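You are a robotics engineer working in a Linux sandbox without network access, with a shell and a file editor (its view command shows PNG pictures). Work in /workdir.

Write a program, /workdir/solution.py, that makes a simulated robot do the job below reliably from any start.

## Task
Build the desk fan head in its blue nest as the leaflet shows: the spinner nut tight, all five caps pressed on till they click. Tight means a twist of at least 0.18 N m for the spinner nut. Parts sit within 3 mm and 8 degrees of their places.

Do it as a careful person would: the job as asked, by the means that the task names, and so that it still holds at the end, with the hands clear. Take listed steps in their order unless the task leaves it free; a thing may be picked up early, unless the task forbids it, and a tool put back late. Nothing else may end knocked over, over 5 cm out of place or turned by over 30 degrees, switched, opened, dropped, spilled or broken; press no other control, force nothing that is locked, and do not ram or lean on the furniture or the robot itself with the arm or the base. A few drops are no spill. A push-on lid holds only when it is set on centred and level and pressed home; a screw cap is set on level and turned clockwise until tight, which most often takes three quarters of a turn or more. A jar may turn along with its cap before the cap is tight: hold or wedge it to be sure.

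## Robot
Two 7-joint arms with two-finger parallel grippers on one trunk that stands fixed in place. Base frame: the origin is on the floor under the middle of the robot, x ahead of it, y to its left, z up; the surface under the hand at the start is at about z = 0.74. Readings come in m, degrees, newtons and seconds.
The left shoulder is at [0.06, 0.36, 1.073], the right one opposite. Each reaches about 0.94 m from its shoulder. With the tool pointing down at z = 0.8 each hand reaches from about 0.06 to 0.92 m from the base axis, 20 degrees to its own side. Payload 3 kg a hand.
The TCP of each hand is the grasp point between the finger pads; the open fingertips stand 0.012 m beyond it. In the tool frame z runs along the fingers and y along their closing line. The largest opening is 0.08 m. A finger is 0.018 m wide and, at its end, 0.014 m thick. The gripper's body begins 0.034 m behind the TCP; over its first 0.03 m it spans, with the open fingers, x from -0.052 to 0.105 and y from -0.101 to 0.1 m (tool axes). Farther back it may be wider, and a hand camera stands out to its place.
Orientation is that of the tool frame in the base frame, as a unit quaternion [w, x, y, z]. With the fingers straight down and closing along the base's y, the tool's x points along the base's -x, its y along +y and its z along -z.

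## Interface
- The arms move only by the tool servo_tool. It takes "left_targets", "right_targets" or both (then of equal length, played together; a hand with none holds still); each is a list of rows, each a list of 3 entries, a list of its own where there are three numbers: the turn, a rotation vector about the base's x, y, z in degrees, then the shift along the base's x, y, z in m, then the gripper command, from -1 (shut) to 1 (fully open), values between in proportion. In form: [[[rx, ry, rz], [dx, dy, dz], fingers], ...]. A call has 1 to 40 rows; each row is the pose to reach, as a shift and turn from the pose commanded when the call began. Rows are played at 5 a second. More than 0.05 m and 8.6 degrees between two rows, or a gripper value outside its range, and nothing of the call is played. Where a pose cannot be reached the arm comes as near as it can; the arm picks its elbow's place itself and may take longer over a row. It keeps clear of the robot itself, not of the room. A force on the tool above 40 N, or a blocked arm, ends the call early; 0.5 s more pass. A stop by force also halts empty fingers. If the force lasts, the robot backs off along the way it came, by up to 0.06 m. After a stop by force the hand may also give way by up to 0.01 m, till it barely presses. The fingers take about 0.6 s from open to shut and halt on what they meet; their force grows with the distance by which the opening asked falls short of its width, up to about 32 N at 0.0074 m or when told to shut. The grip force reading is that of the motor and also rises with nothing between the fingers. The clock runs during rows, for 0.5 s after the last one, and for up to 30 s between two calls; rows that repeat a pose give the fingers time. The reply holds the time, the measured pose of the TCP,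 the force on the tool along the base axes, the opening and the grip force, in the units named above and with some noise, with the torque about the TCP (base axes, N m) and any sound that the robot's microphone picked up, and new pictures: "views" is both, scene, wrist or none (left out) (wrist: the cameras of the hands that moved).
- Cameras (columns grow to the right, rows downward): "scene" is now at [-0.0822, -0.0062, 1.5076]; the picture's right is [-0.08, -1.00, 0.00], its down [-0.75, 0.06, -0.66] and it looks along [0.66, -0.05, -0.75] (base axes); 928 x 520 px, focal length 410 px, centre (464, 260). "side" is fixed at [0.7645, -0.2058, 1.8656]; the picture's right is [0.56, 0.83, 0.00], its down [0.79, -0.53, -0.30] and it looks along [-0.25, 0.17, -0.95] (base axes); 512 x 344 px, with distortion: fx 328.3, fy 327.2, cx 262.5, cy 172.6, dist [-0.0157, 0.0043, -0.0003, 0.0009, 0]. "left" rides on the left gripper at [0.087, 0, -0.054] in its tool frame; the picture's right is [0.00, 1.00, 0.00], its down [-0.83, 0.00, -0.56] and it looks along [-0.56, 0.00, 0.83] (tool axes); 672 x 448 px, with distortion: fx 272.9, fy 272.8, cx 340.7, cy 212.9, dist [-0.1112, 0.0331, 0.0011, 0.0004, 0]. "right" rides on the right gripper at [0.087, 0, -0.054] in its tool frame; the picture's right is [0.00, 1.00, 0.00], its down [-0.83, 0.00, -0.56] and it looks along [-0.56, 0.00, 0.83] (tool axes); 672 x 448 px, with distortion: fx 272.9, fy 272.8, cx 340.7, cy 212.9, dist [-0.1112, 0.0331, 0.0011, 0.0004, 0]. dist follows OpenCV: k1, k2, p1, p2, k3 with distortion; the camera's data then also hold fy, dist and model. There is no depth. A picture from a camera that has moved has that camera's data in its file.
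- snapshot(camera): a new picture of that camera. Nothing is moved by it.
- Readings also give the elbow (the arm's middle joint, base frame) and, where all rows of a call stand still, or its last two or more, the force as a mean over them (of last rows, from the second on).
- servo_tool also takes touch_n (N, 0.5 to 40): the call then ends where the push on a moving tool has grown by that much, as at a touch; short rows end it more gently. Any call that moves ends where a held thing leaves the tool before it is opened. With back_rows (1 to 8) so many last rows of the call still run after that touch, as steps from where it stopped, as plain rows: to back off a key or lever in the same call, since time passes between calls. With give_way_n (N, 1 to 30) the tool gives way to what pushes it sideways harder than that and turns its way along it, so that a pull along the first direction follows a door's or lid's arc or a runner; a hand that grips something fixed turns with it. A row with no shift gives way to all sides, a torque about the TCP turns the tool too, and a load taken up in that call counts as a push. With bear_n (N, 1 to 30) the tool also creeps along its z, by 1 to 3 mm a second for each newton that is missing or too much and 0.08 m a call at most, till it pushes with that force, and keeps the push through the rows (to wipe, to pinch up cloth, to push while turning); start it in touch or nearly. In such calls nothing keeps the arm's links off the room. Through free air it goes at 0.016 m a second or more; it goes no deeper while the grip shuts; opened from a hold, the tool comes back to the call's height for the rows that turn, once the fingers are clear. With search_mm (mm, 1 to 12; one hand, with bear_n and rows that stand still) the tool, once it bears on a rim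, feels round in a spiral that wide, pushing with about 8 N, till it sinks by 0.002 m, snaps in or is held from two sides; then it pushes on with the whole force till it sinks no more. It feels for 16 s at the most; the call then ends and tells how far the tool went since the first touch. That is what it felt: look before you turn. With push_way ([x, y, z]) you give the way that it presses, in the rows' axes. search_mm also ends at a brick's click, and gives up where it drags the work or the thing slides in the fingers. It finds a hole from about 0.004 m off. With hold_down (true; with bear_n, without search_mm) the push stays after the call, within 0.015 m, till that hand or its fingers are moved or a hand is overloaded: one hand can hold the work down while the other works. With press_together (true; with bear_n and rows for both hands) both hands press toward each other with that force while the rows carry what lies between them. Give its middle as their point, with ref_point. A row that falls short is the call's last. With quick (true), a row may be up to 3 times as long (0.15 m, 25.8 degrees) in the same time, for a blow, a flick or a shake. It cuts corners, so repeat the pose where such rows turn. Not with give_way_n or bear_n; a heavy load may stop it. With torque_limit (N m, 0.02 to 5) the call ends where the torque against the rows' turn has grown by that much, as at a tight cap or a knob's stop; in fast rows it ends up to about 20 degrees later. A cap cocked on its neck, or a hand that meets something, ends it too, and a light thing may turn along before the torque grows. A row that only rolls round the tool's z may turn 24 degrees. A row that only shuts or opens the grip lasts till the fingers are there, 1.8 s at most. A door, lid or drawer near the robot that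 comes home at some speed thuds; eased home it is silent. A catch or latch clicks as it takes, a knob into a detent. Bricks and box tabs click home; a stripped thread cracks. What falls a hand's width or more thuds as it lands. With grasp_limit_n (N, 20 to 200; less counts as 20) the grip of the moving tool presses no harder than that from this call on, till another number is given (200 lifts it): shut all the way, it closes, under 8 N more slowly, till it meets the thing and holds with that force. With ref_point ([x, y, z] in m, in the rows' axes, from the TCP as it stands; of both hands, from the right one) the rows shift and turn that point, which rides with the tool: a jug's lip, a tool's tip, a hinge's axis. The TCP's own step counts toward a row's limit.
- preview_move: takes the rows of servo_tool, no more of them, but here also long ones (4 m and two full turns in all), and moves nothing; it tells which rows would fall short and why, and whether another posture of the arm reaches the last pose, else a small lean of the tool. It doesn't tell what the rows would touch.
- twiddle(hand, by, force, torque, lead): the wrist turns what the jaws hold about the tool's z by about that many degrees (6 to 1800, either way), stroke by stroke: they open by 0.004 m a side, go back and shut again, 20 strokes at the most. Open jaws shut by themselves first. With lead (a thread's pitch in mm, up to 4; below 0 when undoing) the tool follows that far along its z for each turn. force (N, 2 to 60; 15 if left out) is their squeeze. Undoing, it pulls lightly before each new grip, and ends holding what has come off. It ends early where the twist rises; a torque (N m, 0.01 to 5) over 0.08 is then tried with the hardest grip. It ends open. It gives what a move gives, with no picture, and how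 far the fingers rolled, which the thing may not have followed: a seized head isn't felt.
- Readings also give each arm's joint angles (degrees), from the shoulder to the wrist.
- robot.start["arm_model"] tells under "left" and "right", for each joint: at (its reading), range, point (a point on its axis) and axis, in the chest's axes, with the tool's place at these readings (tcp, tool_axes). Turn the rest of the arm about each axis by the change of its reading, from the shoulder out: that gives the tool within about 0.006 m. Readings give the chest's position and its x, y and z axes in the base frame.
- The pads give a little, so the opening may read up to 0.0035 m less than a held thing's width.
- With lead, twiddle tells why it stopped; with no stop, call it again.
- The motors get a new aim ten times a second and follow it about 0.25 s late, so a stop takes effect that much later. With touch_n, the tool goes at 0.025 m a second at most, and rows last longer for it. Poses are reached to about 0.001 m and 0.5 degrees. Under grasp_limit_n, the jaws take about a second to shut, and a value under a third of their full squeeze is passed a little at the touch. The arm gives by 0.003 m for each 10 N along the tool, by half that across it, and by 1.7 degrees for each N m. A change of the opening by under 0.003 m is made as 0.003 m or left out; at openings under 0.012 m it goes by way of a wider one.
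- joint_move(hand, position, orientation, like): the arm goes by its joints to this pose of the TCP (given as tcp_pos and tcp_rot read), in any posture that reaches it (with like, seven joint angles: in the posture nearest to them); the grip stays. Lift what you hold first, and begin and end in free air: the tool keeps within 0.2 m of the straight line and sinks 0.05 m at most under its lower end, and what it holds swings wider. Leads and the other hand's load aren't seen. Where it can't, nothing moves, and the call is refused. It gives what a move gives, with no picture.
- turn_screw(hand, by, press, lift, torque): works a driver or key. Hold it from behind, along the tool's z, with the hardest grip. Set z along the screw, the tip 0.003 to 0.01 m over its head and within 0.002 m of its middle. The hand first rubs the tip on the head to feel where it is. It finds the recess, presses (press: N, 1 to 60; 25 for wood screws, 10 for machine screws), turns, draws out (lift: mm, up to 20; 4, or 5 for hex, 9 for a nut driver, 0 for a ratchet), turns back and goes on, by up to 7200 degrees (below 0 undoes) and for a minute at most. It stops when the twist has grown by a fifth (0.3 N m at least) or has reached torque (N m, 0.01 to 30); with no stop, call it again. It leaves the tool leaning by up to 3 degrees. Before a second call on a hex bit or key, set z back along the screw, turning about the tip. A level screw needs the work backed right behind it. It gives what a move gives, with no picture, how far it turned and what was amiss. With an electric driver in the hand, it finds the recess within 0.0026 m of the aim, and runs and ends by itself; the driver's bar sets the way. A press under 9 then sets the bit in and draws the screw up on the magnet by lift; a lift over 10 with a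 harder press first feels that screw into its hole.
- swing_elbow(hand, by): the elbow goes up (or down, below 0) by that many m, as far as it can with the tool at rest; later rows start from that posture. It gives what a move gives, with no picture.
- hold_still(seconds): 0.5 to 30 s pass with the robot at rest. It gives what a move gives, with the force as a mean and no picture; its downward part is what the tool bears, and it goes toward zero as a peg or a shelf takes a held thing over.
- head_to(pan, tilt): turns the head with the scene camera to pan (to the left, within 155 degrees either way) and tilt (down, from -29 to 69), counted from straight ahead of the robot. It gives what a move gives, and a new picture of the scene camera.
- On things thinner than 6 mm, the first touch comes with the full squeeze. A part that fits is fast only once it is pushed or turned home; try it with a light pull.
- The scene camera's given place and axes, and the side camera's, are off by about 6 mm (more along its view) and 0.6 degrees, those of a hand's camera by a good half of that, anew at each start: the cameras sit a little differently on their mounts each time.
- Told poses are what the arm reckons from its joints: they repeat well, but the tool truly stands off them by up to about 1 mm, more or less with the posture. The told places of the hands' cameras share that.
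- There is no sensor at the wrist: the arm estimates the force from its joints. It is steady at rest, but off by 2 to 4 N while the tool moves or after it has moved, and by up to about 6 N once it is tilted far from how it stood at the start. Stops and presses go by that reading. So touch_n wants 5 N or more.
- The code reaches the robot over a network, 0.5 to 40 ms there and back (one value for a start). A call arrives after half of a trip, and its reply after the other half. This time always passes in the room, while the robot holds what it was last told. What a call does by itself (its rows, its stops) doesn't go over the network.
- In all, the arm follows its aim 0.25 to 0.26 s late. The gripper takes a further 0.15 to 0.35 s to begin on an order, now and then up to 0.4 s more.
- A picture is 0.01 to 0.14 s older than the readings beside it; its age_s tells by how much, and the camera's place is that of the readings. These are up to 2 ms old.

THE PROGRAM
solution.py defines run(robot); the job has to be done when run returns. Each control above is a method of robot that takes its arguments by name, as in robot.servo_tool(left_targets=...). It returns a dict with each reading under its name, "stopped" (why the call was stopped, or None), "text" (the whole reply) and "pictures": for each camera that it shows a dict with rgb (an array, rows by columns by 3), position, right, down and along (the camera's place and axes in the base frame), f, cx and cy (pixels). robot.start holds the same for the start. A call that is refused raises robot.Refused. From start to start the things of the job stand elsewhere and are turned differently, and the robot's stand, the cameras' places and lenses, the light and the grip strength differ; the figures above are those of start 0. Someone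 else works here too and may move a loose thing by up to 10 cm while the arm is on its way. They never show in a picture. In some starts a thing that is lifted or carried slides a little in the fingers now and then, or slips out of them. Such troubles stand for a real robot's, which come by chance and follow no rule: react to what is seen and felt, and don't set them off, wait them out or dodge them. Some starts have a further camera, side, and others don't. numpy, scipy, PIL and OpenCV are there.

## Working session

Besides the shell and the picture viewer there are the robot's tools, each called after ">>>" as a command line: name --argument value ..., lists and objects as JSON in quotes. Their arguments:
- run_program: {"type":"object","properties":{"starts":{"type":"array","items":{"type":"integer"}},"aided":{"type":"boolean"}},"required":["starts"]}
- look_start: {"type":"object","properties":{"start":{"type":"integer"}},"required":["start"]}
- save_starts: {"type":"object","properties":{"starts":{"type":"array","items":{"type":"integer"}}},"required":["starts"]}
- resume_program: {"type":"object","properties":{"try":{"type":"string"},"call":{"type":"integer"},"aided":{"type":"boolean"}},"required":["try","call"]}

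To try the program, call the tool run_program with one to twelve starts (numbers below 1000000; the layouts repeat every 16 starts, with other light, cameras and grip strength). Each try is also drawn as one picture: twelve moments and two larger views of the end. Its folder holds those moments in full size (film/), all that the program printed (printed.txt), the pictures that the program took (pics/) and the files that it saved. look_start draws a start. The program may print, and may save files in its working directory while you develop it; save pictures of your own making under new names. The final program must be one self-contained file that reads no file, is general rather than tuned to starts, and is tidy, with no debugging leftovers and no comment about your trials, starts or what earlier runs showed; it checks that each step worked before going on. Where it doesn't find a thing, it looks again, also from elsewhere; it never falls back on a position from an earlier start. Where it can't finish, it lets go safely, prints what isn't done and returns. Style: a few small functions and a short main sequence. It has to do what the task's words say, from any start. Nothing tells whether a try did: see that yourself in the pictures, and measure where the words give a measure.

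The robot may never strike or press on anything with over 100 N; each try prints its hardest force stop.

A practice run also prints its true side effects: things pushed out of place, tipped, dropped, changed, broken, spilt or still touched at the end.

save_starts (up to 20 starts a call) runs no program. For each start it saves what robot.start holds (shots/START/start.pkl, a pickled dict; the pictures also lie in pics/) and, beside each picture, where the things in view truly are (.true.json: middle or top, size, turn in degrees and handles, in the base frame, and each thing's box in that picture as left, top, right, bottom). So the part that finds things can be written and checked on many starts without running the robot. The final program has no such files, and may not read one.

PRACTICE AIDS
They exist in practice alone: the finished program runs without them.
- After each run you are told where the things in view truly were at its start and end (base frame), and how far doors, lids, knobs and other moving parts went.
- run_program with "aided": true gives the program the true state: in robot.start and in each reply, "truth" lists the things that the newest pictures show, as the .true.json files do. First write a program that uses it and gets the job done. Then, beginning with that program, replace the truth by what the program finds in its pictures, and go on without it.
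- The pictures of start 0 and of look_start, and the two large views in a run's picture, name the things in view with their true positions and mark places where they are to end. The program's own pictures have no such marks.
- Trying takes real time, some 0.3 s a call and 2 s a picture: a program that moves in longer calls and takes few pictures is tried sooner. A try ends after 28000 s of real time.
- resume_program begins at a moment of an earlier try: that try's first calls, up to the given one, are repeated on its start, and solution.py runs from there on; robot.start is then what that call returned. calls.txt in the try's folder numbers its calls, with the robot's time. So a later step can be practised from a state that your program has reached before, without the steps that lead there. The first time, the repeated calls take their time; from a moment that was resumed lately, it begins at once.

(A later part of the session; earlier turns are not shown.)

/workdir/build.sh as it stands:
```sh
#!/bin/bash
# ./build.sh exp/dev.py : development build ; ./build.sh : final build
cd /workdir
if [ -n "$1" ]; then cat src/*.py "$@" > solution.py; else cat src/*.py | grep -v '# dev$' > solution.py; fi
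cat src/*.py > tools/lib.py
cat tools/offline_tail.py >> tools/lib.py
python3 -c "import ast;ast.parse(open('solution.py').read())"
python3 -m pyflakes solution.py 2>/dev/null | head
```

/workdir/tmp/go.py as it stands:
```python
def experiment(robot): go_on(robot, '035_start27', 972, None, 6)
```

```bash
cd /workdir && cat src/60_* src/70_*
```

```text
# ---------------------------------------------------------------- the parts

def ramp(values, low, high):
    return np.clip((values - low) / (high - low), 0, 1)


def warm_colour(low, high, strength):
    """A test for colours between red (0) and yellow (1) that gives 0 to 1 for each pixel."""
    def test(pixels):
        red, green, blue = np.moveaxis(pixels, -1, 0)
        hue = (green - blue) / np.maximum(red - blue, 1)
        return ramp((red - blue) / (red + blue + 10), strength, strength + 0.15) * ramp(hue, low, low + 0.1) * ramp(hue, high, high - 0.1)
    return test


def dark(pixels):
    return ramp(pixels.max(-1), 110, 45)


def white(pixels):
    return ramp(pixels.min(-1), 128, 180)


def cream(pixels):
    return ramp(pixels[..., 0] / (pixels[..., 2] + 1), 1.03, 1.1) * ramp(pixels.min(-1), 70, 100)


RED, ORANGE, YELLOW = warm_colour(-0.5, 0.22, 0.2), warm_colour(0.18, 0.75, 0.15), warm_colour(0.68, 1.4, 0.15)
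STUDS = circle(90.0, 0, 4, phase=45)[:, :2]
HUB_POCKETS = [turn("z", yaw) @ shift(18.9 * MM, 0, 12 * MM) for yaw in range(0, 360, 60)]
RACK_POCKETS = [shift(-19.6 * MM, y * MM, 22 * MM) for y in range(-125, 126, 50)]
VANE = np.array([(5, 7.2, 13.8, 87.9), (9, 7.3, 14.9, 84.4), (13, 7.5, 17.4, 80.3), (18, 7.9, 22.4, 74.2), (23, 8.2, 28.7, 67.7),
                 (28, 8.5, 35.3, 60.7), (33, 8.8, 41.1, 53.2), (38, 9.1, 45, 44.9), (43, 9.5, 46.5, 37.6), (47.2, 9.6, 41.9, 35.9),
                 (50.4, 9.7, 31.9, 36.1), (53.1, 10.1, 18.1, 35.7)])


def blade_shape():
    """Root block, peg and vane; the origin is under the block, x runs outward. VANE holds x, z, chord and pitch."""
    rings = []
    for x, z, chord, pitch in VANE:
        _, along, normal = turn("x", pitch)[:3, :3].T
        middle = np.array([x, 0, z]) + np.outer(np.linspace(-0.5, 0.5, 5), chord * along)
        rings.append(np.r_[middle - 0.85 * normal, middle[::-1] + 0.85 * normal] * MM)
    return Shape([block((-5, 5), (-6, 6), (0, 13.9)), block((-2.85, 2.85), (-4.35, 4.35), (-9.9, 0)), loft(rings)], colour=ORANGE)


def pocket_lines(pockets):
    mouth = np.array([(-2.88, -4.4, 0), (2.88, -4.4, 0), (2.88, 4.4, 0), (-2.88, 4.4, 0)]) * MM
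    return [line for pocket in pockets for line in drawn_loop(carry(pocket, mouth) / MM)]


def hub_shape():
    return Shape([lathe([(26.3, 0), (26.3, 12)], 24)], pocket_lines(HUB_POCKETS) + drawn_loop(circle(6.0, 12, 6, phase=30)), spacing=MM)


def rack_shape():
    rails = [block((-28.6, -10.6), (-145, 145), (3, 22)), block((13, 32), (-135, 152), (3, 13.5))]
    return Shape([block((-35, 35), (-168, 168), (0, 3))] + rails, pocket_lines(RACK_POCKETS), spacing=2 * MM)


def studs_shape():
    pieces = []
    for stud in STUDS:
        pieces += [lathe([(7.3, 70.7), (7.3, 74.3)], 16, stud), lathe([(2.45, 74.3), (2.45, 115.2), (1.65, 116)], 12, stud)]
    return Shape(pieces, spacing=2 * MM)


def back_shape():
    rim = lathe([(84.2, 70), (84.2, 74.3), (80, 74.3), (80, 70)], 48, hollow=True)
    shaft = [lathe([(12, 58), (12, 58.4)], 24), lathe([(5.75, 58.4), (5.75, 78.6)], 6), lathe([(3.85, 78.6), (3.85, 110.6), (3.05, 111.4)], 12)]
    return Shape([rim, *studs_shape().pieces, *shaft], spacing=2 * MM)


def nest_shape():
    pocket = drawn_loop(circle(28.4 * 2 ** 0.5, 29.4, 4, phase=45))
    return Shape([block((-41.7, 41.7), (-55.4, 55.4), (0, 6.6)), block((-41, 41), (-40, 40), (6.6, 29.4))], pocket, spacing=2 * MM)


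def frame_pieces(height):
    """A rim with four lugs."""
    lugs = [lathe([(7.05, 0), (7.05, height), (3.05, height), (3.05, 0)], 16, stud, hollow=True) for stud in STUDS]
    return [lathe([(84.6, 0), (84.6, height), (80.6, height), (80.6, 0)], 48, hollow=True)] + lugs


SHAPES = {
    "back": back_shape(),
    "nest": nest_shape(),
    "rack": rack_shape(),
    "leaflet": Shape([loft([block((-4, 190), (-220, 220), (0, 1))[0][:4], block((145, 175), (-220, 220), (268, 269))[0][:4]])], spacing=1),
    "spacer": Shape([lathe([(12, 0), (12, 8.9), (6.3, 8.9), (5.8, 8.3), (5.8, 0)], hollow=True)], spacing=MM),
    "hub": hub_shape(),
    "blade": blade_shape(),
    "disc": Shape([lathe([(24.3, 0), (24.3, 9), (4.6, 9), (4.3, 8.5), (4.3, 0)], 48, hollow=True)], colour=ORANGE, spacing=MM),
    "nut": Shape([lathe([(14.4, 0), (14.4, 14.9), (12.5, 17)])], spacing=MM),
    "ring": Shape(frame_pieces(29.7), colour=YELLOW, spacing=2 * MM),
    "guard": Shape(frame_pieces(3.9) + [lathe([(18, 20), (18, 31.7)]), lathe([(3.8, 31.7), (3.8, 37.6)], 12)], spacing=2 * MM),
    "stud cap": Shape([lathe([(7, 0), (7, 11.8), (5, 14)], 24)], colour=RED, spacing=MM),
    "centre cap": Shape([lathe([(17, 0), (17, 8.7), (13.9, 10.4)])], colour=YELLOW, spacing=MM),
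}
# The room that things take up, which includes their wirework and the motor.
CAGE = lathe([(27, 51), (60, 52), (82, 70), (80, 70), (66, 59), (27, 53)], hollow=True)
BULKS = {**SHAPES, "back": Shape(SHAPES["back"].pieces + [CAGE, block((-27.4, 27.4), (-27.4, 27.4), (8.5, 53))], spacing=1),
         "guard": Shape(SHAPES["guard"].pieces + [lathe([(82, 2), (75, 9), (64, 17), (18, 22)])], spacing=1)}
CLOUDS = {kind: shape.scatter({"leaflet": 14, "nest": 4, "back": 4, "rack": 4, "guard": 4, "ring": 4}.get(kind, 2.2) * MM) for kind, shape in BULKS.items()}
# The holes that tell one end of a round part from the other.
HOLES = {"hub": Shape([], pocket_lines(HUB_POCKETS), spacing=MM),
         **{kind: Shape([], drawn_loop(circle(radius, 0, 16), -1)) for kind, radius in (("nut", 4.4), ("stud cap", 2.8), ("centre cap", 4.2))}}
MIDDLES = {kind: cloud.mean(0) for kind, cloud in CLOUDS.items()}
SMALL_PARTS = ("disc", "hub", "nut", "spacer", "centre cap", "stud cap", "blade")
BLADE_ROOT, ROOT_WIDTHS = np.array([0, 0, 7 * MM]), (10 * MM, 13 * MM)
LYING = turn("y", 16.6) @ turn("x", -44.3)


class Thing:
    """Something on the bench or on the fan; members are the parts, placed in its frame, of one that is made of several."""

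    def __init__(self, kind, frame):
        self.kind, self.frame, self.members = kind, frame, []
        self.shape, self.bulk, self.points = SHAPES[kind], BULKS[kind], CLOUDS[kind]

    def at(self, frame):
        thing = copy.copy(self)
        thing.frame = frame
        return thing

    def parts(self):
        return [member.at(self.frame @ member.frame) for member in self.members] or [self]

    def cloud(self):
        return carry(self.frame, self.points)

    def middle(self):
        return self.cloud().mean(0)

    def on_fan(self):
        return self.frame[2, 3] > TABLE + 46 * MM

    def face_up(self):
        """1 for a thing that lies the right way up (a blade: so that it can be stood on its peg), -1 for an overturned one."""
        return self.frame[2, :3] @ LYING[2, :3] if self.kind == "blade" else self.frame[2, 2]


def cloud_of(things):
    return np.concatenate([np.zeros((1, 3))] + [thing.cloud() for thing in things])


def joined(parts):
    """Parts that are built on the first of them, as one thing of its kind."""
    whole = Thing(parts[0].kind, parts[0].frame)
    whole.members = members = [part.at(inverse(whole.frame) @ part.frame) for part in parts]
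    whole.shape = Shape([(carry(part.frame, vertices), faces) for part in members for vertices, faces in part.shape.pieces], spacing=2 * MM)
    whole.bulk = Shape([(carry(part.frame, vertices), faces) for part in members for vertices, faces in part.bulk.pieces], spacing=1)
    whole.points = cloud_of(members)[1:]
    return whole


# ---------------------------------------------------------------- finding things

def band(x, y, inner, outer):
    return (np.hypot(x, y) >= inner) & (np.hypot(x, y) < outer)


def lugs(x, y, radius):
    return band(np.abs(x) - STUDS[0, 0], np.abs(y) - STUDS[0, 1], 0, radius)


def rim_sign(x, y):
    return band(x, y, 80, 85) | lugs(x, y, 7), band(x, y, 88, 95) & ~lugs(x, y, 11)


def hub_sign(x, y):
    holes = band(x, y, 0, 5) | band(x, y, 16, 22) & (np.abs(wrap(np.degrees(np.arctan2(y, x)), 60)) < 13)
    return holes, band(x, y, 0, 25) & ~holes


def rack_sign(x, y):
    plate = (np.abs(x) < 35) & (np.abs(y) < 168)
    return plate, (np.abs(x) < 60) & (np.abs(y) < 193) & ~plate


def leaflet_sign(x, y):
    sheet = (np.abs(x - 12) < 12) & (np.abs(y) < 212)
    return sheet, (np.abs(x + 3) < 27) & (np.abs(y) < 240) & ~sheet


def round_sign(hole, radius):
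    return lambda x, y: (band(x, y, hole + 0.5 * bool(hole), radius), band(x, y, 0, hole - 1) | band(x, y, radius + 5, radius + 8))


# For each kind as seen from above: its colour, the height (mm) at which it shows, a function that gives the areas with and
# without that colour, the grid's cell (mm) and the turns to try.
SIGNS = {
    "back": (dark, 72, rim_sign, 2, range(-45, 45, 3)),
    "leaflet": (cream, 4, leaflet_sign, 4, range(-30, 31, 2)),
    "rack": (cream, 10, rack_sign, 3, range(-90, 90, 3)),
    "ring": (YELLOW, 28, rim_sign, 2, range(-45, 45, 3)),
    "guard": (dark, 3, rim_sign, 2, range(-45, 45, 3)),
    "disc": (ORANGE, 9, round_sign(4.6, 24), 1.5, [0]),
    "hub": (dark, 12, hub_sign, 1.5, range(-30, 30, 6)),
    "nut": (dark, 14, round_sign(0, 14), 1.5, [0]),
    "spacer": (white, 9, round_sign(6, 12), 1.5, [0]),
    "centre cap": (YELLOW, 9, round_sign(0, 17), 1.5, [0]),
    "stud cap": (RED, 12, round_sign(0, 7), 1.5, [0]),
    "blade": (ORANGE, 12, lambda x, y: (band(x, y, 0, 20), None), 3, [0]),
}


def shade(view, screens, grow=7):
    """1 where any of these shapes is in the picture, else 0."""
    mask = np.zeros(view.rgb.shape[:2], np.float32)
    for shape, frame in screens:
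        mask[silhouette(view, shape, frame)] = 1
    return cv2.dilate(mask, np.ones((grow, grow)))


def screens_of(things, kinds):
    return [(thing.bulk, thing.frame) for thing in things if thing.kind in kinds]


def raised(things):
    """The shapes of the things that stand high enough to hide the bench behind them."""
    return [(thing.bulk, thing.frame) for thing in things if thing.kind == "back" or thing.on_fan()]


def top_view(views, area, height, cell, things=(), blank=()):
    """The area as seen from straight above, sharp at that height, with the bench at grey 128: places, colours and cover.

    The blank shapes and what no view shows come out as plain bench.
    """
    ticks = [np.arange(low, high, cell * MM) for low, high in area]
    places = np.stack([*np.meshgrid(*ticks, indexing="ij"), np.full([len(axis) for axis in ticks], TABLE + height * MM)], -1)
    colours, cover = 128e-12, 1e-12
    for view in views:
        pixels = view.project(places)
        free = (1 - shade(view, view.screens + screens_of(things, ["leaflet"]))) * (1 - 0.999 * shade(view, raised(things) + screens_of(things, ["guard"])))
        weight = unit(view.camera[:3, 3] - places)[..., 2] ** 14 * view.inside(pixels, 2) * sample(free, pixels)
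        if (weight > 1e-4).any():
            picture = sample(view.rgb, pixels)
            picture *= 128 / np.median(picture[weight > 1e-4][:, 1])
            picture += (128 - picture) * sample(shade(view, blank, 5), pixels)[..., None]
            colours, cover = colours + picture * weight[..., None], cover + weight
    return places, np.broadcast_to(colours / np.expand_dims(cover, -1), places.shape), cover


def candidates(kind, views, area, things, count):
    """The likeliest poses of a kind of thing in the area, with their scores, away from the known things."""
    colour, height, sign, cell, yaws = SIGNS[kind]
    wider = np.array(area) + np.array([-1, 1]) * (0.1 if len(yaws) > 10 else 0.03)
    places, picture, _ = top_view(views, wider, height, cell, things, raised(things) + screens_of(things, ["disc", "blade"] * (kind == "blade")))
    ticks = np.arange(-(252 // cell), 252 // cell + 1) * cell
    grid = np.stack([*np.meshgrid(ticks, ticks, indexing="ij"), np.zeros((len(ticks),) * 2)], -1)
    scores, shown = [], np.float32(colour(picture))
    for yaw in yaws:
        on, off = sign(*np.moveaxis(carry(turn("z", -yaw), grid), -1, 0)[:2])
        kernel = on / on.sum() - (0 if off is None else off / off.sum())
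        trim = int(min(np.flatnonzero(kernel.any(axis))[0] for axis in (0, 1))) - 1
        scores.append(cv2.filter2D(shown, -1, kernel[trim:-trim, trim:-trim], borderType=cv2.BORDER_CONSTANT))
    best = np.max(scores, 0)
    allowed = ((places[..., :2] >= np.array(area)[:, 0]) & (places[..., :2] <= np.array(area)[:, 1])).all(-1)
    peaks = np.argwhere(allowed & (best > 0.08) & (best == cv2.dilate(best, np.ones((11, 11)))))
    low = cloud_of(thing for thing in things if kind != "blade" or thing.kind == "leaflet")
    low = low[low[:, 2] < TABLE + 45 * MM, :2]
    peaks = [(i, j) for i, j in sorted(peaks.tolist(), key=lambda peak: -best[tuple(peak)])[:60]
             if np.linalg.norm(low - places[i, j, :2], axis=1).min() > 5 * MM][:count]
    return [(shift(*places[i, j, :2], TABLE) @ turn("z", yaws[np.argmax([score[i, j] for score in scores])]), best[i, j]) for i, j in peaks]


def best_views(views, place, things=(), count=3):
    """The views that show this place most steeply and freely."""
    around = place + circle(20 * MM, 0, 6)

    def worth(view):
        eye, seen = view.camera[:3, 3], view.inside(view.project(around), 6)
        for shape, frame in view.screens + screens_of(things, ["back", "leaflet"]):
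            seen &= ~shape.hides(carry(inverse(frame), eye), carry(inverse(frame), around))
        return (seen.mean() + 0.05 * view.inside(view.project(place))) * unit(eye - place)[2] ** 2

    ranked = sorted(((worth(view), index) for index, view in enumerate(views)), reverse=True)[:count]
    return [views[index] for value, index in ranked if value > 0.3 * ranked[0][0]]


def refine(thing, views, things):
    """Fits a thing to the views; gives its pose and how well they agree."""
    freedom = {"blade": (3, 3, 3, 6, 6, 6), "rack": (3, 3, 1, 0, 0, 1), "back": (4, 4, 5, 0, 0, 3)}
    freedom, pivot = freedom.get(thing.kind, (4, 4, 0.7, 0, 0, 3 * (len(SIGNS[thing.kind][4]) > 1))), thing.frame
    if thing.kind in SMALL_PARTS[:-1] and (tilt(thing.frame) > 3 or abs(thing.frame[2, 3] - TABLE) > 2 * MM):
        freedom, pivot = (4, 4, 4, 10, 10, 10), shift(*thing.middle())
    near = [other for other in things if other is not thing and (other.kind == "rack" or np.linalg.norm(other.middle() - thing.middle()) < 0.08)]
    return locate(best_views(views, thing.middle(), things), thing.shape, [thing.frame], freedom, screens_of(near, set(SHAPES) - {"back"}), pivot=pivot)


def search_blade(views, middle, things):
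    """The pose in which a blade near this place covers the most orange."""
    points = CLOUDS["blade"]
    patches = [Patch(view, middle, ORANGE, view.screens + screens_of(things, ["rack"]), ignore=shade(view, screens_of(things, ["blade", "disc"]), 3))
               for view in best_views(views, middle, things)]
    resting = [turn("z", yaw) @ rest for yaw in range(0, 360, 15) for rest in (LYING, np.eye(4))]
    seeds = np.concatenate([resting * 4, poses(np.zeros((1200, 3)), Rotation.random(1200, 0).as_rotvec(degrees=True))]) @ shift(*-MIDDLES["blade"])
    random = np.random.default_rng(0)
    seeds[:, :2, 3] += middle[:2] + random.normal(size=(len(seeds), 2)) * 4 * MM
    seeds[:, 2, 3] += max(TABLE, middle[2] - 20 * MM) - carry(seeds, points[::9])[..., 2].min(1) + (random.random(len(seeds)) < 0.35) * 10 * MM

    def score(frames):
        sunk = np.maximum(TABLE - carry(frames, points[::9])[..., 2].min(1) - MM, 0) / MM
        return sum(patch.score(points, frames) for patch in patches) / max(len(patches), 1) - 30 * sunk

    return evolve(score, seeds, MIDDLES["blade"], np.array([3, 3, 3, 10, 10, 10]))[0]


def tumbled(kind, middle):
    """Poses of a round part in all sorts of attitudes about this middle."""
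    attitudes = [turn("z", yaw) for yaw in (0, 15, 30, 45)[:4 if kind == "hub" else 1]]
    attitudes += [turn("z", yaw) @ turn("y", pitch) for pitch, step in ((40, 60), (90, 30), (140, 60), (180, 360))[:4 if kind in HOLES else 2]
                  for yaw in range(0, 360, step)]
    return shift(*middle) @ attitudes @ shift(*-MIDDLES[kind])


def hole_evidence(kind, frame, views):
    """Above 0 if the views that face them show a part's holes where this pose has them, below 0 if they do not."""
    if kind not in HOLES:
        return 0
    facing = [view for view in views if unit(carry(inverse(frame), view.camera[:3, 3])) @ HOLES[kind].side_a[0] > 0.4]
    return locate(facing, HOLES[kind], [frame], (0.3,) * 6, reaches=(2,))[1] - 0.4 if facing else 0


def identify(thing, views, things):
    """Like refine, for a thing that may have tumbled into another attitude."""
    fits = [refine(thing, views, things)]
    if thing.kind not in SMALL_PARTS or thing.kind == "blade" and fits[0][1] > 0.55:
        return fits[0]
    middle, others = thing.at(fits[0][0]).middle(), [other for other in things if other is not thing]
    guesses = [search_blade(views, middle, others)] if thing.kind == "blade" else tumbled(thing.kind, middle)
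    fits += [refine(thing.at(guess), views, others) for guess in guesses]
    views = best_views(views, middle, things)
    worths = [agreement + 0.5 * hole_evidence(thing.kind, frame, views) for frame, agreement in fits]
    log('     ', 0, [(round(tilt(f)), round(float(a), 2), round(float(w), 2)) for (f, a), w in zip(fits, worths) if w > max(worths) - 0.15])  # dev
    return fits[np.argmax(worths)] if max(worths) > worths[0] + 0.07 else fits[0]


def blob_strength(view, colour, radius, blank, places):
    """How much each place looks like the middle of a blob of this colour and size, leaving out the blank shapes."""
    shown, pixels = np.float32(colour(view.rgb) * (1 - shade(view, view.screens + blank, 5))), view.project(places)
    size, inside = radius * view.focal[0] / (view.camera[2, 3] - np.median(places[:, 2])), view.inside(pixels)
    shown, steps = cv2.GaussianBlur(shown, (0, 0), 0.7 * size), np.round(circle(2.3 * size, 0, 16)[:8, :2]).astype(int)
    blobs = shown - np.max([np.roll(shown, step, (0, 1)) + np.roll(shown, -step, (0, 1)) for step in steps], 0) / 2
    columns, rows = (np.round(pixels) * inside[:, None]).astype(int).T
    return 1.6 * blobs[rows, columns] * inside


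def colour_spots(kind, views, area, things, count):
    """The places on the bench or on the known things at which several views show this kind's colour."""
    colour, radius = SIGNS[kind][0], CLOUDS[kind][:, 1].max()
    floor = np.stack(np.meshgrid(*(np.arange(low, high, 3 * MM) for low, high in area), [TABLE]), -1).reshape(-1, 3)
    places = np.r_[floor, cloud_of(thing for thing in things if thing.kind != "leaflet")] + (0, 0, MIDDLES[kind][2])
    places = places[((places[:, :2] >= np.array(area)[:, 0]) & (places[:, :2] <= np.array(area)[:, 1])).all(1)]
    alike = ["leaflet"] + ["rack", "back"] * (colour is white) + [other for other, sign in SIGNS.items() if sign[0] is colour]
    blank = [(part.bulk if colour is dark else part.shape, part.frame) for thing in things for part in thing.parts() if part.kind in alike]
    scores, spots = np.sort([blob_strength(view, colour, radius, blank, places) for view in views], 0)[-3:].mean(0), []
    while len(spots) < count and scores.max() > 0.1:
        spots.append(places[scores.argmax()])
        log('   spot', kind, mm(spots[-1]), round(scores.max(), 2))  # dev
        scores[np.linalg.norm(places - spots[-1], axis=1) < 1.5 * radius] = 0
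    return spots


def find(kind, views, area, things, least=0.35):
    """One more thing of this kind on the bench, besides the known things, that agrees at least so well with the views, or None."""
    found = []
    for frame, score in candidates(kind, views, area, things, 4):
        if kind == "leaflet":
            return Thing(kind, frame) if score > 0.3 else None
        if kind == "blade":
            frame = search_blade(views, frame[:3, 3] + (0, 0, 12 * MM), things)
        for guess in [frame, frame @ turn("z", 180)][:1 + (kind == "rack")]:
            fitted, agreement = refine(Thing(kind, guess), views, things)
            log('   cand', kind, show(fitted), round(score, 2), round(agreement, 2))  # dev
            found += [(agreement + score, Thing(kind, fitted))] * int(agreement > least and agreement + score > 2 * least)
        if found and (kind == "blade" or score > 0.5 and agreement > 0.6):
            break
    return max(found, key=lambda entry: entry[0])[1] if found else None


def bench_area(views, back):
    """The limits in x and y of the grey top round the fan."""
    centre = back.frame[:2, 3]
    places, picture, cover = top_view(views, ((centre[0] - 0.4, centre[0] + 0.2), (centre[1] - 0.8, centre[1] + 0.8)), 0, 5)
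    picture = cv2.blur(picture, (3, 3))
    tint = np.abs(2 * picture[..., 1] - picture[..., 0] - picture[..., 2]) / (picture[..., 1] + 1)
    grey = np.where((tint < 0.045) & (picture[..., 1] > 85), 1.0, -1.0) * (cover > 1e-6)
    rows, columns = np.cumsum(grey[:, 70:-70].mean(1)), np.cumsum(grey[50:].mean(0))
    return (places[rows[:60].argmin(), 0, 0], centre[0] + 0.3), (places[0, columns[:130].argmin(), 1], places[0, 190 + columns[190:].argmax(), 1])
```

```bash
cd /workdir && cat src/30_* src/40_* src/50_* src/52_*; cat exp/dev.py; cat tools/go.sh tools/seg.sh tools/sh.sh; ls exp tools
```

```text
# ---------------------------------------------------------------- pictures

def camera_pose(picture):
    axes = np.array([picture["right"], picture["down"], picture["along"]]).T
    return pose(picture["position"], Rotation.from_matrix(axes).as_matrix())


class View:
    """A picture of a hand's camera with the poses of camera and tool; screens are the shapes that block its sight."""

    def __init__(self, picture, camera, tool, width):
        self.rgb = np.array(picture["rgb"], np.float32)
        self.camera, self.tool, self.width = camera, tool, width
        self.screens = [(finger_shape(width), tool)]
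        self.focal = np.array([picture["f"], picture.get("fy", picture["f"])])
        self.centre = np.array([picture["cx"], picture["cy"]]) - 0.5
        self.lens = np.array(picture.get("dist", np.zeros(5)), float)

    def project(self, points):
        local = (np.asarray(points) - self.camera[:3, 3]) @ self.camera[:3, :3]
        x, y = np.moveaxis(np.clip(local[..., :2] / np.maximum(local[..., 2:], 1e-3), -4, 4), -1, 0)
        k1, k2, p1, p2, k3 = self.lens
        r2 = x * x + y * y
        gain = 1 + r2 * (k1 + r2 * (k2 + r2 * k3))
        bent = [x * gain + 2 * p1 * x * y + p2 * (r2 + 2 * x * x), y * gain + p1 * (r2 + 2 * y * y) + 2 * p2 * x * y]
        return np.stack(bent, -1) * self.focal + self.centre

    def rays(self, pixels):
        scaled = ((np.asarray(pixels, float) - self.centre) / self.focal).reshape(-1, 1, 2)
        flat = cv2.undistortPointsIter(scaled, np.eye(3), self.lens, None, None, (3, 30, 1e-9)).reshape(-1, 2)
        return unit(np.c_[flat, np.ones(len(flat))]) @ self.camera[:3, :3].T

    def on_level(self, pixels, height):
        rays, eye = self.rays(pixels), self.camera[:3, 3]
        return eye + rays * (height - eye[2]) / np.minimum(rays[:, 2:], -1e-3)

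    def inside(self, pixels, margin=0):
        return ((pixels >= margin) & (pixels <= np.array(self.rgb.shape[1::-1]) - 1 - margin)).all(-1)


def sample(image, pixels):
    """The image at these (rows, columns, 2) positions, interpolated."""
    grid = np.asarray(pixels, np.float32)
    return cv2.remap(image, grid[..., 0], grid[..., 1], cv2.INTER_LINEAR, borderMode=cv2.BORDER_REPLICATE)


# ---------------------------------------------------------------- shapes

class Shape:
    """A triangle mesh with marks along its edges; lines are further edges drawn on it, as (start, end, normal)."""

    def __init__(self, pieces, lines=(), colour=None, spacing=1.5 * MM):
        self.pieces, self.colour = pieces, colour
        self.triangles = np.concatenate([vertices[faces] for vertices, faces in pieces]) if pieces else np.zeros((0, 3, 3))
        edges = [edges_of(*piece) for piece in pieces] + [np.array([[a, b, n, n]], float) for a, b, n in lines]
        edges = np.concatenate(edges)
        drawn = np.arange(len(edges)) >= len(edges) - len(lines)
        lengths = np.linalg.norm(edges[:, 1] - edges[:, 0], axis=1)
        counts = np.maximum(np.round(lengths / spacing), 1).astype(int)
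        owner = np.repeat(np.arange(len(edges)), counts)
        share = (np.concatenate([np.arange(count) for count in counts]) + 0.5) / counts[owner]
        start, end, self.side_a, self.side_b = edges[owner].transpose(1, 0, 2)
        self.marks, self.tangents = start + (end - start) * share[:, None], unit(end - start)
        self.weights = np.minimum(lengths / counts / spacing, 1)[owner]
        self.sharp = ((self.side_a * self.side_b).sum(1) < 0.8) | drawn[owner]

    def round_about(self, point):
        """The same shape, with less weight on the marks far from a point."""
        shape = copy.copy(self)
        shape.weights = self.weights / (1 + (np.linalg.norm(self.marks - point, axis=1) / (60 * MM)) ** 2) ** 2
        return shape

    def scatter(self, spacing):
        """Points spread evenly over the surface."""
        first, second, third = self.triangles.transpose(1, 0, 2)
        total = np.cumsum(np.linalg.norm(np.cross(second - first, third - first), axis=1) / 2)
        index = np.arange(int(total[-1] / spacing ** 2 * 8))
        owner = np.searchsorted(total, (index + 0.5) / len(index) * total[-1])
        depth, side = np.sqrt(index * 0.7548777 % 1)[:, None], (index * 0.5698403 % 1)[:, None]
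        points = first[owner] * (1 - depth) + (second[owner] * (1 - side) + third[owner] * side) * depth
        cells = np.unique(np.floor(points / spacing), axis=0, return_inverse=True)[1].ravel()
        return np.stack([np.bincount(cells, axis) / np.bincount(cells) for axis in points.T], 1)

    def depths(self, eye, rays):
        """How many of their own lengths the rays run before they meet the shape."""
        corners = self.triangles - eye
        normals = np.cross(corners[:, 1] - corners[:, 0], corners[:, 2] - corners[:, 0])
        offsets = (normals * corners[:, 0]).sum(1)
        corners, normals, offsets = corners[offsets < 0], normals[offsets < 0], offsets[offsets < 0]
        nearness = rays @ (normals / offsets[:, None]).T
        for k in range(3):
            nearness *= rays @ np.cross(corners[:, k], corners[:, k - 1]).T >= 0
        return 1 / nearness.max(1, initial=1e-9)

    def hides(self, eye, points):
        return self.depths(eye, points - eye) < 0.998

    def visible(self, eye):
        """The marks that show as edges from the eye, and which of them are on the outline."""
        facing_a, facing_b = (((eye - self.marks) * side).sum(1) > 0 for side in (self.side_a, self.side_b))
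        outline = facing_a != facing_b
        chosen = np.flatnonzero(outline | (self.sharp & facing_a))
        lifted = self.marks[chosen] + unit(self.side_a + self.side_b)[chosen] * 0.1 * MM
        chosen = chosen[~self.hides(eye, lifted)]
        return chosen, outline[chosen]


def edges_of(vertices, faces):
    """Rows of start, end and the two faces' normals for all edges of a closed mesh that are not flat."""
    corners = vertices[faces]
    normals = np.cross(corners[:, 1] - corners[:, 0], corners[:, 2] - corners[:, 0])
    owners = {(face[k - 1], face[k]): i for i, face in enumerate(faces.tolist()) for k in range(3)}
    a, b, first, second = np.array([(a, b, i, owners[b, a]) for (a, b), i in owners.items() if a < b and (b, a) in owners]).T
    edges = np.stack([vertices[a], vertices[b], unit(normals[first]), unit(normals[second])], 1)
    return edges[(edges[:, 2] * edges[:, 3]).sum(1) < 1 - 1e-7]


def loft(rings, closed=False):
    """A solid through rings of points that run anticlockwise round the way from the first ring to the last."""
    rings = np.asarray(rings, float)
    count, size = rings.shape[:2]
    index = np.arange(count * size).reshape(count, size)
    lower, upper = (index, np.roll(index, -1, 0)) if closed else (index[:-1], index[1:])
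    faces = [np.stack([lower, np.roll(lower, -1, 1), np.roll(upper, -1, 1)], -1), np.stack([lower, np.roll(upper, -1, 1), upper], -1)]
    if not closed:
        strip = np.array([(k, k + 1, size - 1 - k) for k in range(size // 2 - (size % 2 == 0))]
                         + [(k + 1, size - 2 - k, size - 1 - k) for k in range(size // 2 - 1)])
        faces += [index[0][strip[:, ::-1]], index[-1][strip]]
    return rings.reshape(-1, 3), np.concatenate([part.reshape(-1, 3) for part in faces])


def circle(radius, height, count, centre=(0, 0), phase=0.0):
    angles = np.radians(phase + np.arange(count) * 360 / count)
    return np.c_[centre[0] + radius * np.cos(angles), centre[1] + radius * np.sin(angles), np.full(count, height)]


def lathe(profile, count=32, centre=(0, 0), hollow=False, phase=0.0):
    """A turned solid from (radius, height) pairs in mm, rising on the outside and, if hollow, falling on the inside."""
    return loft([circle(radius, height, count, centre, phase) * MM for radius, height in profile], hollow)


def block(xs, ys, zs):
    """A box between these limits in mm."""
    (x0, x1), (y0, y1) = sorted(xs), sorted(ys)
    return loft(np.array([[(x0, y0, z), (x1, y0, z), (x1, y1, z), (x0, y1, z)] for z in sorted(zs)]) * MM)


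def drawn_loop(corners, side=1):
    """Lines round a polygon on an upper (1) or lower (-1) face; its corners are given in mm."""
    corners = np.asarray(corners, float) * MM
    return [(a, b, (0, 0, side)) for a, b in zip(corners, np.roll(corners, -1, 0))]


# ---------------------------------------------------------------- fitting shapes to pictures

def edge_marks(view, shape, frame, screens=()):
    """The shape's visible marks in this view, with their pixels, outward directions and whether they are outline."""
    eye = view.camera[:3, 3]
    chosen, outline = shape.visible(carry(inverse(frame), eye))
    points = carry(frame, shape.marks[chosen])
    pixels = view.project(points)
    free = view.inside(pixels, 4)
    for screen, place in screens:
        free[free] = ~screen.hides(carry(inverse(place), eye), carry(inverse(place), points[free]))
    chosen, outline, points, pixels = chosen[free], outline[free], points[free], pixels[free]
    along = view.project(points + shape.tangents[chosen] @ frame[:3, :3].T * 0.1 * MM) - pixels
    outward = view.project(points + (shape.side_a + shape.side_b)[chosen] @ frame[:3, :3].T * 0.1 * MM) - pixels
    across = unit(along)[:, ::-1] * [1, -1]
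    across *= np.where((across * outward).sum(1, keepdims=True) < 0, -1, 1)
    scale = np.linalg.norm(along, axis=1) * np.linalg.norm(points - eye, axis=1) / (0.1 * MM * view.focal[0])
    return chosen, pixels, across, outline, shape.weights[chosen] * np.minimum(scale, 1)


def find_edges(view, pixels, across, reach, colour=None, outline=None):
    """How far along each direction the most likely edge lies, in pixels, and how clear it is (0 to 1)."""
    steps = np.arange(-reach - 2.5, reach + 2.6, 0.5)
    line = pixels[:, None] + across[:, None] * steps[:, None]
    sideways = across[:, None, ::-1] * [1, -1]
    colours = sum(sample(view.rgb, line + k * sideways) for k in (-1, 0, 1)) / 3
    slope = np.linalg.norm(colours[:, 3:] - colours[:, :-3], axis=2)
    slope = (slope[:, 1:] + slope[:, :-1]) / 2
    before, middle, after = slope[:, 1:-3], slope[:, 2:-2], slope[:, 3:-1]
    offsets = steps[4:-4] + 0.25 * (after - before) / np.maximum(2 * middle - before - after, 1e-6)
    clear = np.where((middle >= before) & (middle > after), np.clip((middle - 5) / 20, 0, 1) * (1 + middle / 150), 0)
    if colour:
        own = colour(colours)
        clear *= np.where(outline[:, None], 0.15 + 0.85 * np.clip(own[:, :-8] - own[:, 8:], 0, 1), 0.1 + 0.6 * own[:, :-8] * own[:, 8:])
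    best = (clear * np.exp(-0.5 * (steps[4:-4] / (0.7 * reach)) ** 2)).argmax(1)
    rows = np.arange(len(best))
    return np.clip(offsets[rows, best], -reach - 1, reach + 1), np.minimum(clear[rows, best], 1)


def nudge(change):
    return pose(change[:3], Rotation.from_rotvec(change[3:]).as_matrix())


def fit(sightings, guess, freedom, reaches=(6, 4, 3, 2, 2), pivot=None):
    """Refines a pose until the shape's edges lie on those in the pictures.

    sightings are (view, shape, screens) triples; freedom tells how far the guess may be off along (mm) and about (degrees)
    its own axes or those of the pivot. Returns the pose and the share of the outline that the pictures confirm.
    """
    spread = np.maximum(np.r_[np.array(freedom[:3]) * MM, np.radians(freedom[3:])], 1e-7)
    pivot = guess if pivot is None else pivot
    change, agreement, local = np.zeros(6), 0.0, inverse(pivot) @ guess
    for reach in reaches:
        found = []
        for view, shape, screens in sightings:
            chosen, pixels, across, outline, weights = edge_marks(view, shape, pivot @ nudge(change) @ local, screens)
            if len(chosen):
                offsets, clear = find_edges(view, pixels, across, reach, shape.colour, outline)
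                found.append((view, shape.marks[chosen], pixels + across * offsets[:, None], across, weights, clear, outline))
        if not found:
            return guess, 0.0
        weights, clear, outline = (np.concatenate([entry[k] for entry in found]) for k in (4, 5, 6))

        def misses(trial):
            frame = pivot @ nudge(trial) @ local
            return np.concatenate([((view.project(carry(frame, marks)) - seen) * across).sum(1) for view, marks, seen, across, *_ in found])

        miss = misses(change)
        slopes = np.stack([(misses(change + step) - miss) / 1e-6 for step in np.eye(6) * 1e-6], 1)
        step = np.zeros(6)
        for tolerance in reach * np.array([1, 0.5, 0.3, 0.3]):
            trust = weights * clear / (1 + ((miss + slopes @ step) / tolerance) ** 2) ** 2 / (0.5 * reach) ** 2
            step = -np.linalg.solve(slopes.T @ (slopes * trust[:, None]) + np.diag(spread ** -2),
                                    slopes.T @ (trust * miss) + change / spread ** 2)
        change += step
        counted = weights * np.where(outline, 1, 0.3)
        agreement = (counted * (np.abs(miss + slopes @ step) < 0.9) * (clear > 0.2)).sum() / max(counted.sum(), 1e-9)
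    return pivot @ nudge(change) @ local, agreement


def best_fit(sightings, guesses, freedom, **options):
    """fit from one guess after another until one agrees well; a later guess has to do clearly better than an earlier one."""
    best = guesses[0], -1.0
    for guess in guesses:
        frame, agreement = fit(sightings, guess, freedom, **options)
        best = (frame, agreement) if agreement > best[1] + 0.07 else best
        if agreement > 0.62:
            break
    return best


def locate(views, shape, guesses, freedom, screens=(), **options):
    """best_fit for one shape in views of the hands' cameras."""
    return best_fit([(view, shape, [*view.screens, *screens]) for view in views], guesses, freedom, **options)


def silhouette(view, shape, frame):
    """The pixels that a shape covers."""
    mask = np.zeros(view.rgb.shape[:2], np.uint8)
    corners = carry(frame, shape.triangles.reshape(-1, 3))
    ahead = ((corners - view.camera[:3, 3]) @ view.camera[:3, 2] > 10 * MM).reshape(-1, 3).all(1)
    for triangle in np.clip(view.project(corners), -2000, 3000).reshape(-1, 3, 2)[ahead]:
        cv2.fillConvexPoly(mask, np.round(triangle * 16).astype(np.int32), 1, cv2.LINE_8, 4)
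    return mask > 0


class Patch:
    """A coarse cut-out of a view round a place, on which silhouettes are scored: +1 on the colour, -1 off it."""

    def __init__(self, view, place, colour, screens=(), cell=2.2 * MM, size=64, ignore=None):
        eye = view.camera[:3, 3]
        ahead = unit(place - eye)
        right = unit(np.cross(view.camera[:3, 1], ahead))
        step = cell / np.linalg.norm(place - eye)
        axes = np.stack([right * step, np.cross(ahead, right) * step, ahead], 1)
        axes[:, 2] -= axes[:, :2].sum(1) * size / 2
        self.size, self.cell, self.matrix = size, cell, np.linalg.inv(axes) @ np.c_[np.eye(3), -eye]
        ticks = (np.arange(3 * size) + 0.5) / 3
        rays = np.stack([*np.meshgrid(ticks, ticks), np.ones((3 * size, 3 * size))], -1) @ axes.T
        pixels = view.project(eye + rays)
        known = view.inside(pixels) * (1.0 if ignore is None else 1 - sample(ignore, pixels))
        own, known = (image.reshape(size, 3, size, 3).mean((1, 3)).ravel() for image in (colour(sample(view.rgb, pixels)), known))
        self.evidence = np.float32((2 * ramp(own, 0, 0.6) - 1) * known)
        self.depth = np.full(size * size, np.inf)
        for screen, frame in screens:
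            local = rays[1::3, 1::3].reshape(-1, 3) @ frame[:3, :3]
            self.depth = np.minimum(self.depth, screen.depths(carry(inverse(frame), eye), local))

    def score(self, points, frames):
        """The balance of each pose's silhouette, in square mm."""
        x, y, z = np.float32(self.matrix @ frames).swapaxes(0, 1) @ np.float32(np.c_[points, np.ones(len(points))].T)
        cells = np.clip(y / z, 0, self.size - 1).astype(int) * self.size + np.clip(x / z, 0, self.size - 1).astype(int)
        cells[z > self.depth[cells]] = 0
        covered = np.zeros((len(frames), self.size ** 2), np.float32)
        covered[np.arange(len(frames))[:, None], cells] = 1
        return covered[:, 1:] @ self.evidence[1:] * (self.cell / MM) ** 2


def evolve(score, seeds, middle, spread, rounds=14, size=500):
    """The pose with the best score, bred from the seeds; spread (mm and degrees, about the middle) shrinks on the way."""
    random = np.random.default_rng(0)
    frames = seeds[np.argsort(-score(seeds))]
    for age in range(rounds):
        parents = frames[:max(int(60 * 0.75 ** age), 2)]
        steps = random.normal(size=(len(parents), size // len(parents), 6)) * spread * 0.87 ** age
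        steps[:, 0] = 0
        changes = poses(steps[..., :3].reshape(-1, 3) * MM + middle, steps[..., 3:].reshape(-1, 3)) @ shift(*-middle)
        broods = parents[:, None] @ changes.reshape(len(parents), -1, 4, 4)
        values = score(broods.reshape(-1, 4, 4)).reshape(len(parents), -1)
        frames = broods[np.arange(len(parents)), values.argmax(1)][np.argsort(-values.max(1))]
    return frames[0], values.max()


# ---- development only
import pickle, time, traceback, os
np.set_printoptions(suppress=True, linewidth=200)
_LOG = open('log.txt', 'w')
_STORE = []
_REC = [None]
def log(*a):
    print(*a, file=_LOG, flush=True)
def mm(v, n=1):
    v = (np.array(v) * 1e3).round(n); return (v if n else v.astype(int)).tolist()
NAMES = {'spacer': 'spacer', 'hub': 'hub', 'blade': 'blade', 'disc': 'disc', 'nut': 'nut', 'ring': 'rim ring', 'guard': 'guard', 'stud cap': 'stud cap', 'centre cap': 'cent', 'back': 'back'}
def keep(tag, *things):
    truth = _REC[0].truth if _REC[0] else None
    if truth and tag in ('load', 'see', 'seated', 'put'):
        F = things[2]; c = CLOUDS[things[0]]; mid = carry(F, (c.min(0) + c.max(0)) / 2)
        ts = [t for t in (truth['things'] if isinstance(truth, dict) else truth) if NAMES[things[0]] in t['name']]
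        if ts:
            t = min(ts, key=lambda t: np.linalg.norm(t['centre'] - mid))
            log('      true', mm(F[:3, :3].T @ (t['centre'] - mid)), 'tilt', t['tilt'], round(tilt(F)))
    _STORE.append((tag, *[pack(t) for t in things]))
def pack(t):
    if isinstance(t, View):
        d = {k: v for k, v in t.__dict__.items() if k in ('camera', 'tool', 'width', 'focal', 'centre', 'lens', 'side', 'call')}; d['gains'] = t.arm.gains.copy(); d['_view'] = 2; return d
    if isinstance(t, (list, tuple)): return [pack(x) for x in t]
    return t
def show(T):
    return f"{mm(T[:3,3])} {Rotation.from_matrix(T[:3,:3]).as_euler('ZYX',degrees=True).round(1).tolist()}".replace(', ', ',')
_look = Arm.look
def _look2(self):
    v = _look(self); v.call, v.side, v.arm = _REC[0].n, self.side, self; return v
Arm.look = _look2
class Recorder:
    def __init__(self, robot):
        self._r = robot; self.start = robot.start; self.Refused = robot.Refused; self.n = 0; self.truth = robot.start.get('truth'); _REC[0] = self; self.t = 0
    def __getattr__(self, name):
        def call(**kw):
            self.n += 1
            if self.t > 4500: raise RuntimeError('too long')
            try:
                r = getattr(self._r, name)(**kw)
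            except self.Refused as e:
                log(f'  #{self.n} {name} REFUSED {e}'); raise
            if 'truth' in r: self.truth = r['truth']
            side = kw.get('hand') or ('left' if 'left_targets' in kw else 'right')
            if side + '_tcp_pos' in r:
                self.t = r['time_s']
                o = {k: v for k, v in kw.items() if not k.endswith('targets') and k not in ('position', 'orientation', 'like', 'hand')}
                known = ('left_', 'right_', 'left joints', 'right joints', 'chest', 'head pan', 'time_s', 'pictures', 'stops so far')
                extra = ' | '.join(l for l in r['text'].split('\n') if not l.startswith(known))
                log(f"  #{self.n} {name[:3]} {side[0]} t{r['time_s']:.0f} p{np.round(np.array(r[side+'_tcp_pos'])*1000,1).tolist()} F{r[side+'_force']} w{r[side+'_gripper_width']*1000:.1f} {o or ''} {extra}")
            return r
        return call
_run, _move = run, move
def move(bench, *a, **k):
    keep('state', _REC[0].n, [(t.kind, t.frame) for t in bench.fixtures], [(t.kind, t.frame) for t in bench.fan], [(t.kind, t.frame) for t in bench.loose], bench.area, [(x.mount, x.gains) for x in bench.arms])
    log(f'--- call {_REC[0].n} t {_REC[0].t:.0f}')
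    return _move(bench, *a, **k)
def run(robot):
    t0 = time.process_time()
    if 'arm_model' in robot.start: keep('start', {**robot.start, 'pictures': {k: {a: b for a, b in p.items() if a != 'rgb'} for k, p in robot.start['pictures'].items()}})
    try:
        globals().get('experiment', _run)(Recorder(robot))
    except Exception:
        log(traceback.format_exc()); print(traceback.format_exc()[-600:])
    log('cpu', round(time.process_time() - t0), 'calls', _REC[0].n, 't', round(_REC[0].t))
    pickle.dump(_STORE, open('store.pkl', 'wb'))
def restore(robot, folder, call, start):
    """The bench as it was at a logged state of an earlier try."""
    S = pickle.load(open(f'/workdir/runs/{folder}/store.pkl', 'rb'))
    _, n, fix, fan, loose, area, cams = [e for e in S if e[0] == 'state' and e[1] <= call][-1]
    now, first = robot.start, [e[1] for e in S if e[0] == 'start']
    robot.start = first[-1] if first else pickle.load(open(f'/workdir/shots/{start}/start.pkl', 'rb')); keep('start', robot.start)
    b = Bench(robot); b.area = area
    b.fixtures, b.fan, b.loose = ([Thing(*t) for t in x] for x in (fix, fan, loose))
    for a, (m, g) in zip(b.arms, cams): a.read(now); a.mount, a.gains, a.fingers = m, g, a.width / 0.04 - 1
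    b.progress = len(b.fan)
    return b
def go_on(robot, folder, call, until=None, tries=5):
    global missing
    _missing = missing
    if until: missing = lambda b: _missing(b) if len(b.fan) < until else []
    b = restore(robot, folder, call, 0)
    for a in b.arms: a.fingers = -1 if a.width < 0.001 else a.fingers
    persist(b, build, tries); persist(b, stand_back, 5); print(missing(b))
#!/bin/bash
cd /workdir; echo "def experiment(robot): go_on(robot, '$1', $2)" > tmp/go.py; ./build.sh exp/dev.py tmp/go.py
#!/bin/bash
# seg.sh RUN FROM TO : log between calls
/workdir/tools/lg.sh $1 all | grep -v '^survey\|near' | awk -v a=$2 -v b=$3 '/^#/{n=substr($1,2)+0} n>=a&&n<=b' | sed -E 's/; the commanded.*//; s/ ser / /; s/stopped in row/stop/' | cut -c1-${4:-150}
#!/bin/bash
# short log
/workdir/tools/lg.sh $1 | grep -v '^      [0-9]\|near\|^survey' | sed -E 's/^  see ([a-z ]+) \[[^]]*\] \[[^]]*\]/  see \1/; s/let go at .*\] / /' | awk '/^      true/{printf " T%s %s/%s", $2, $4, $5; next} /^---/{printf "\n#%s", $3; next} /^(TAKE|PUT|  short|  shut|  sink|  click)/{printf " |%s", $0; next} {printf "\n%s", $0}' | sed -E 's/(TAKE [^[]*)\[[^]]*\] \[[^,]*,([^,]*),[^]]*\]/\1lean \2/; s/(PUT) [^[]*\[[^]]*\] \[[^,]*,([^,]*),[^]]*\]/\1 lean \2/; s/_grips//; s/  +/ /g'
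exp:
calib.py
common.py
dev.py
devlib.py
e1.py
e10.py
e11.py
e2.py
e3.py
e4.py
e5.py
e6.py
e7.py
e8.py
e9.py
f1.py
f2.py
f3.py
f4.py
f5.py
g1.py
g1a.py
g2.py
g2a.py
h1.py

tools:
b1.py
b2.py
b3.py
b4.py
b5.py
b6.py
ba.py
ba2.py
base0.py
far.py
fingerfit.py
geo.py
go.sh
h1.py
h2.py
h3.py
layouts.py
lg.sh
lib.py
m1.py
m2.py
m3.py
m4.py
m5.py
m6.py
m7.py
map.py
n1.py
o1.py
o2.py
offline_tail.py
olddata.py
p1.py
p2.py
pfit.py
q1.py
q2.py
q3.py
q4.py
q5.py
s1.py
s2.py
s3.py
s4.py
s5.py
s6.py
s7.py
s8.py
seg.sh
sh.sh
stuck.py
sub.py
sym.py
symall.sh
t1.py
t2.py
v.py
w1.py
why.py
```

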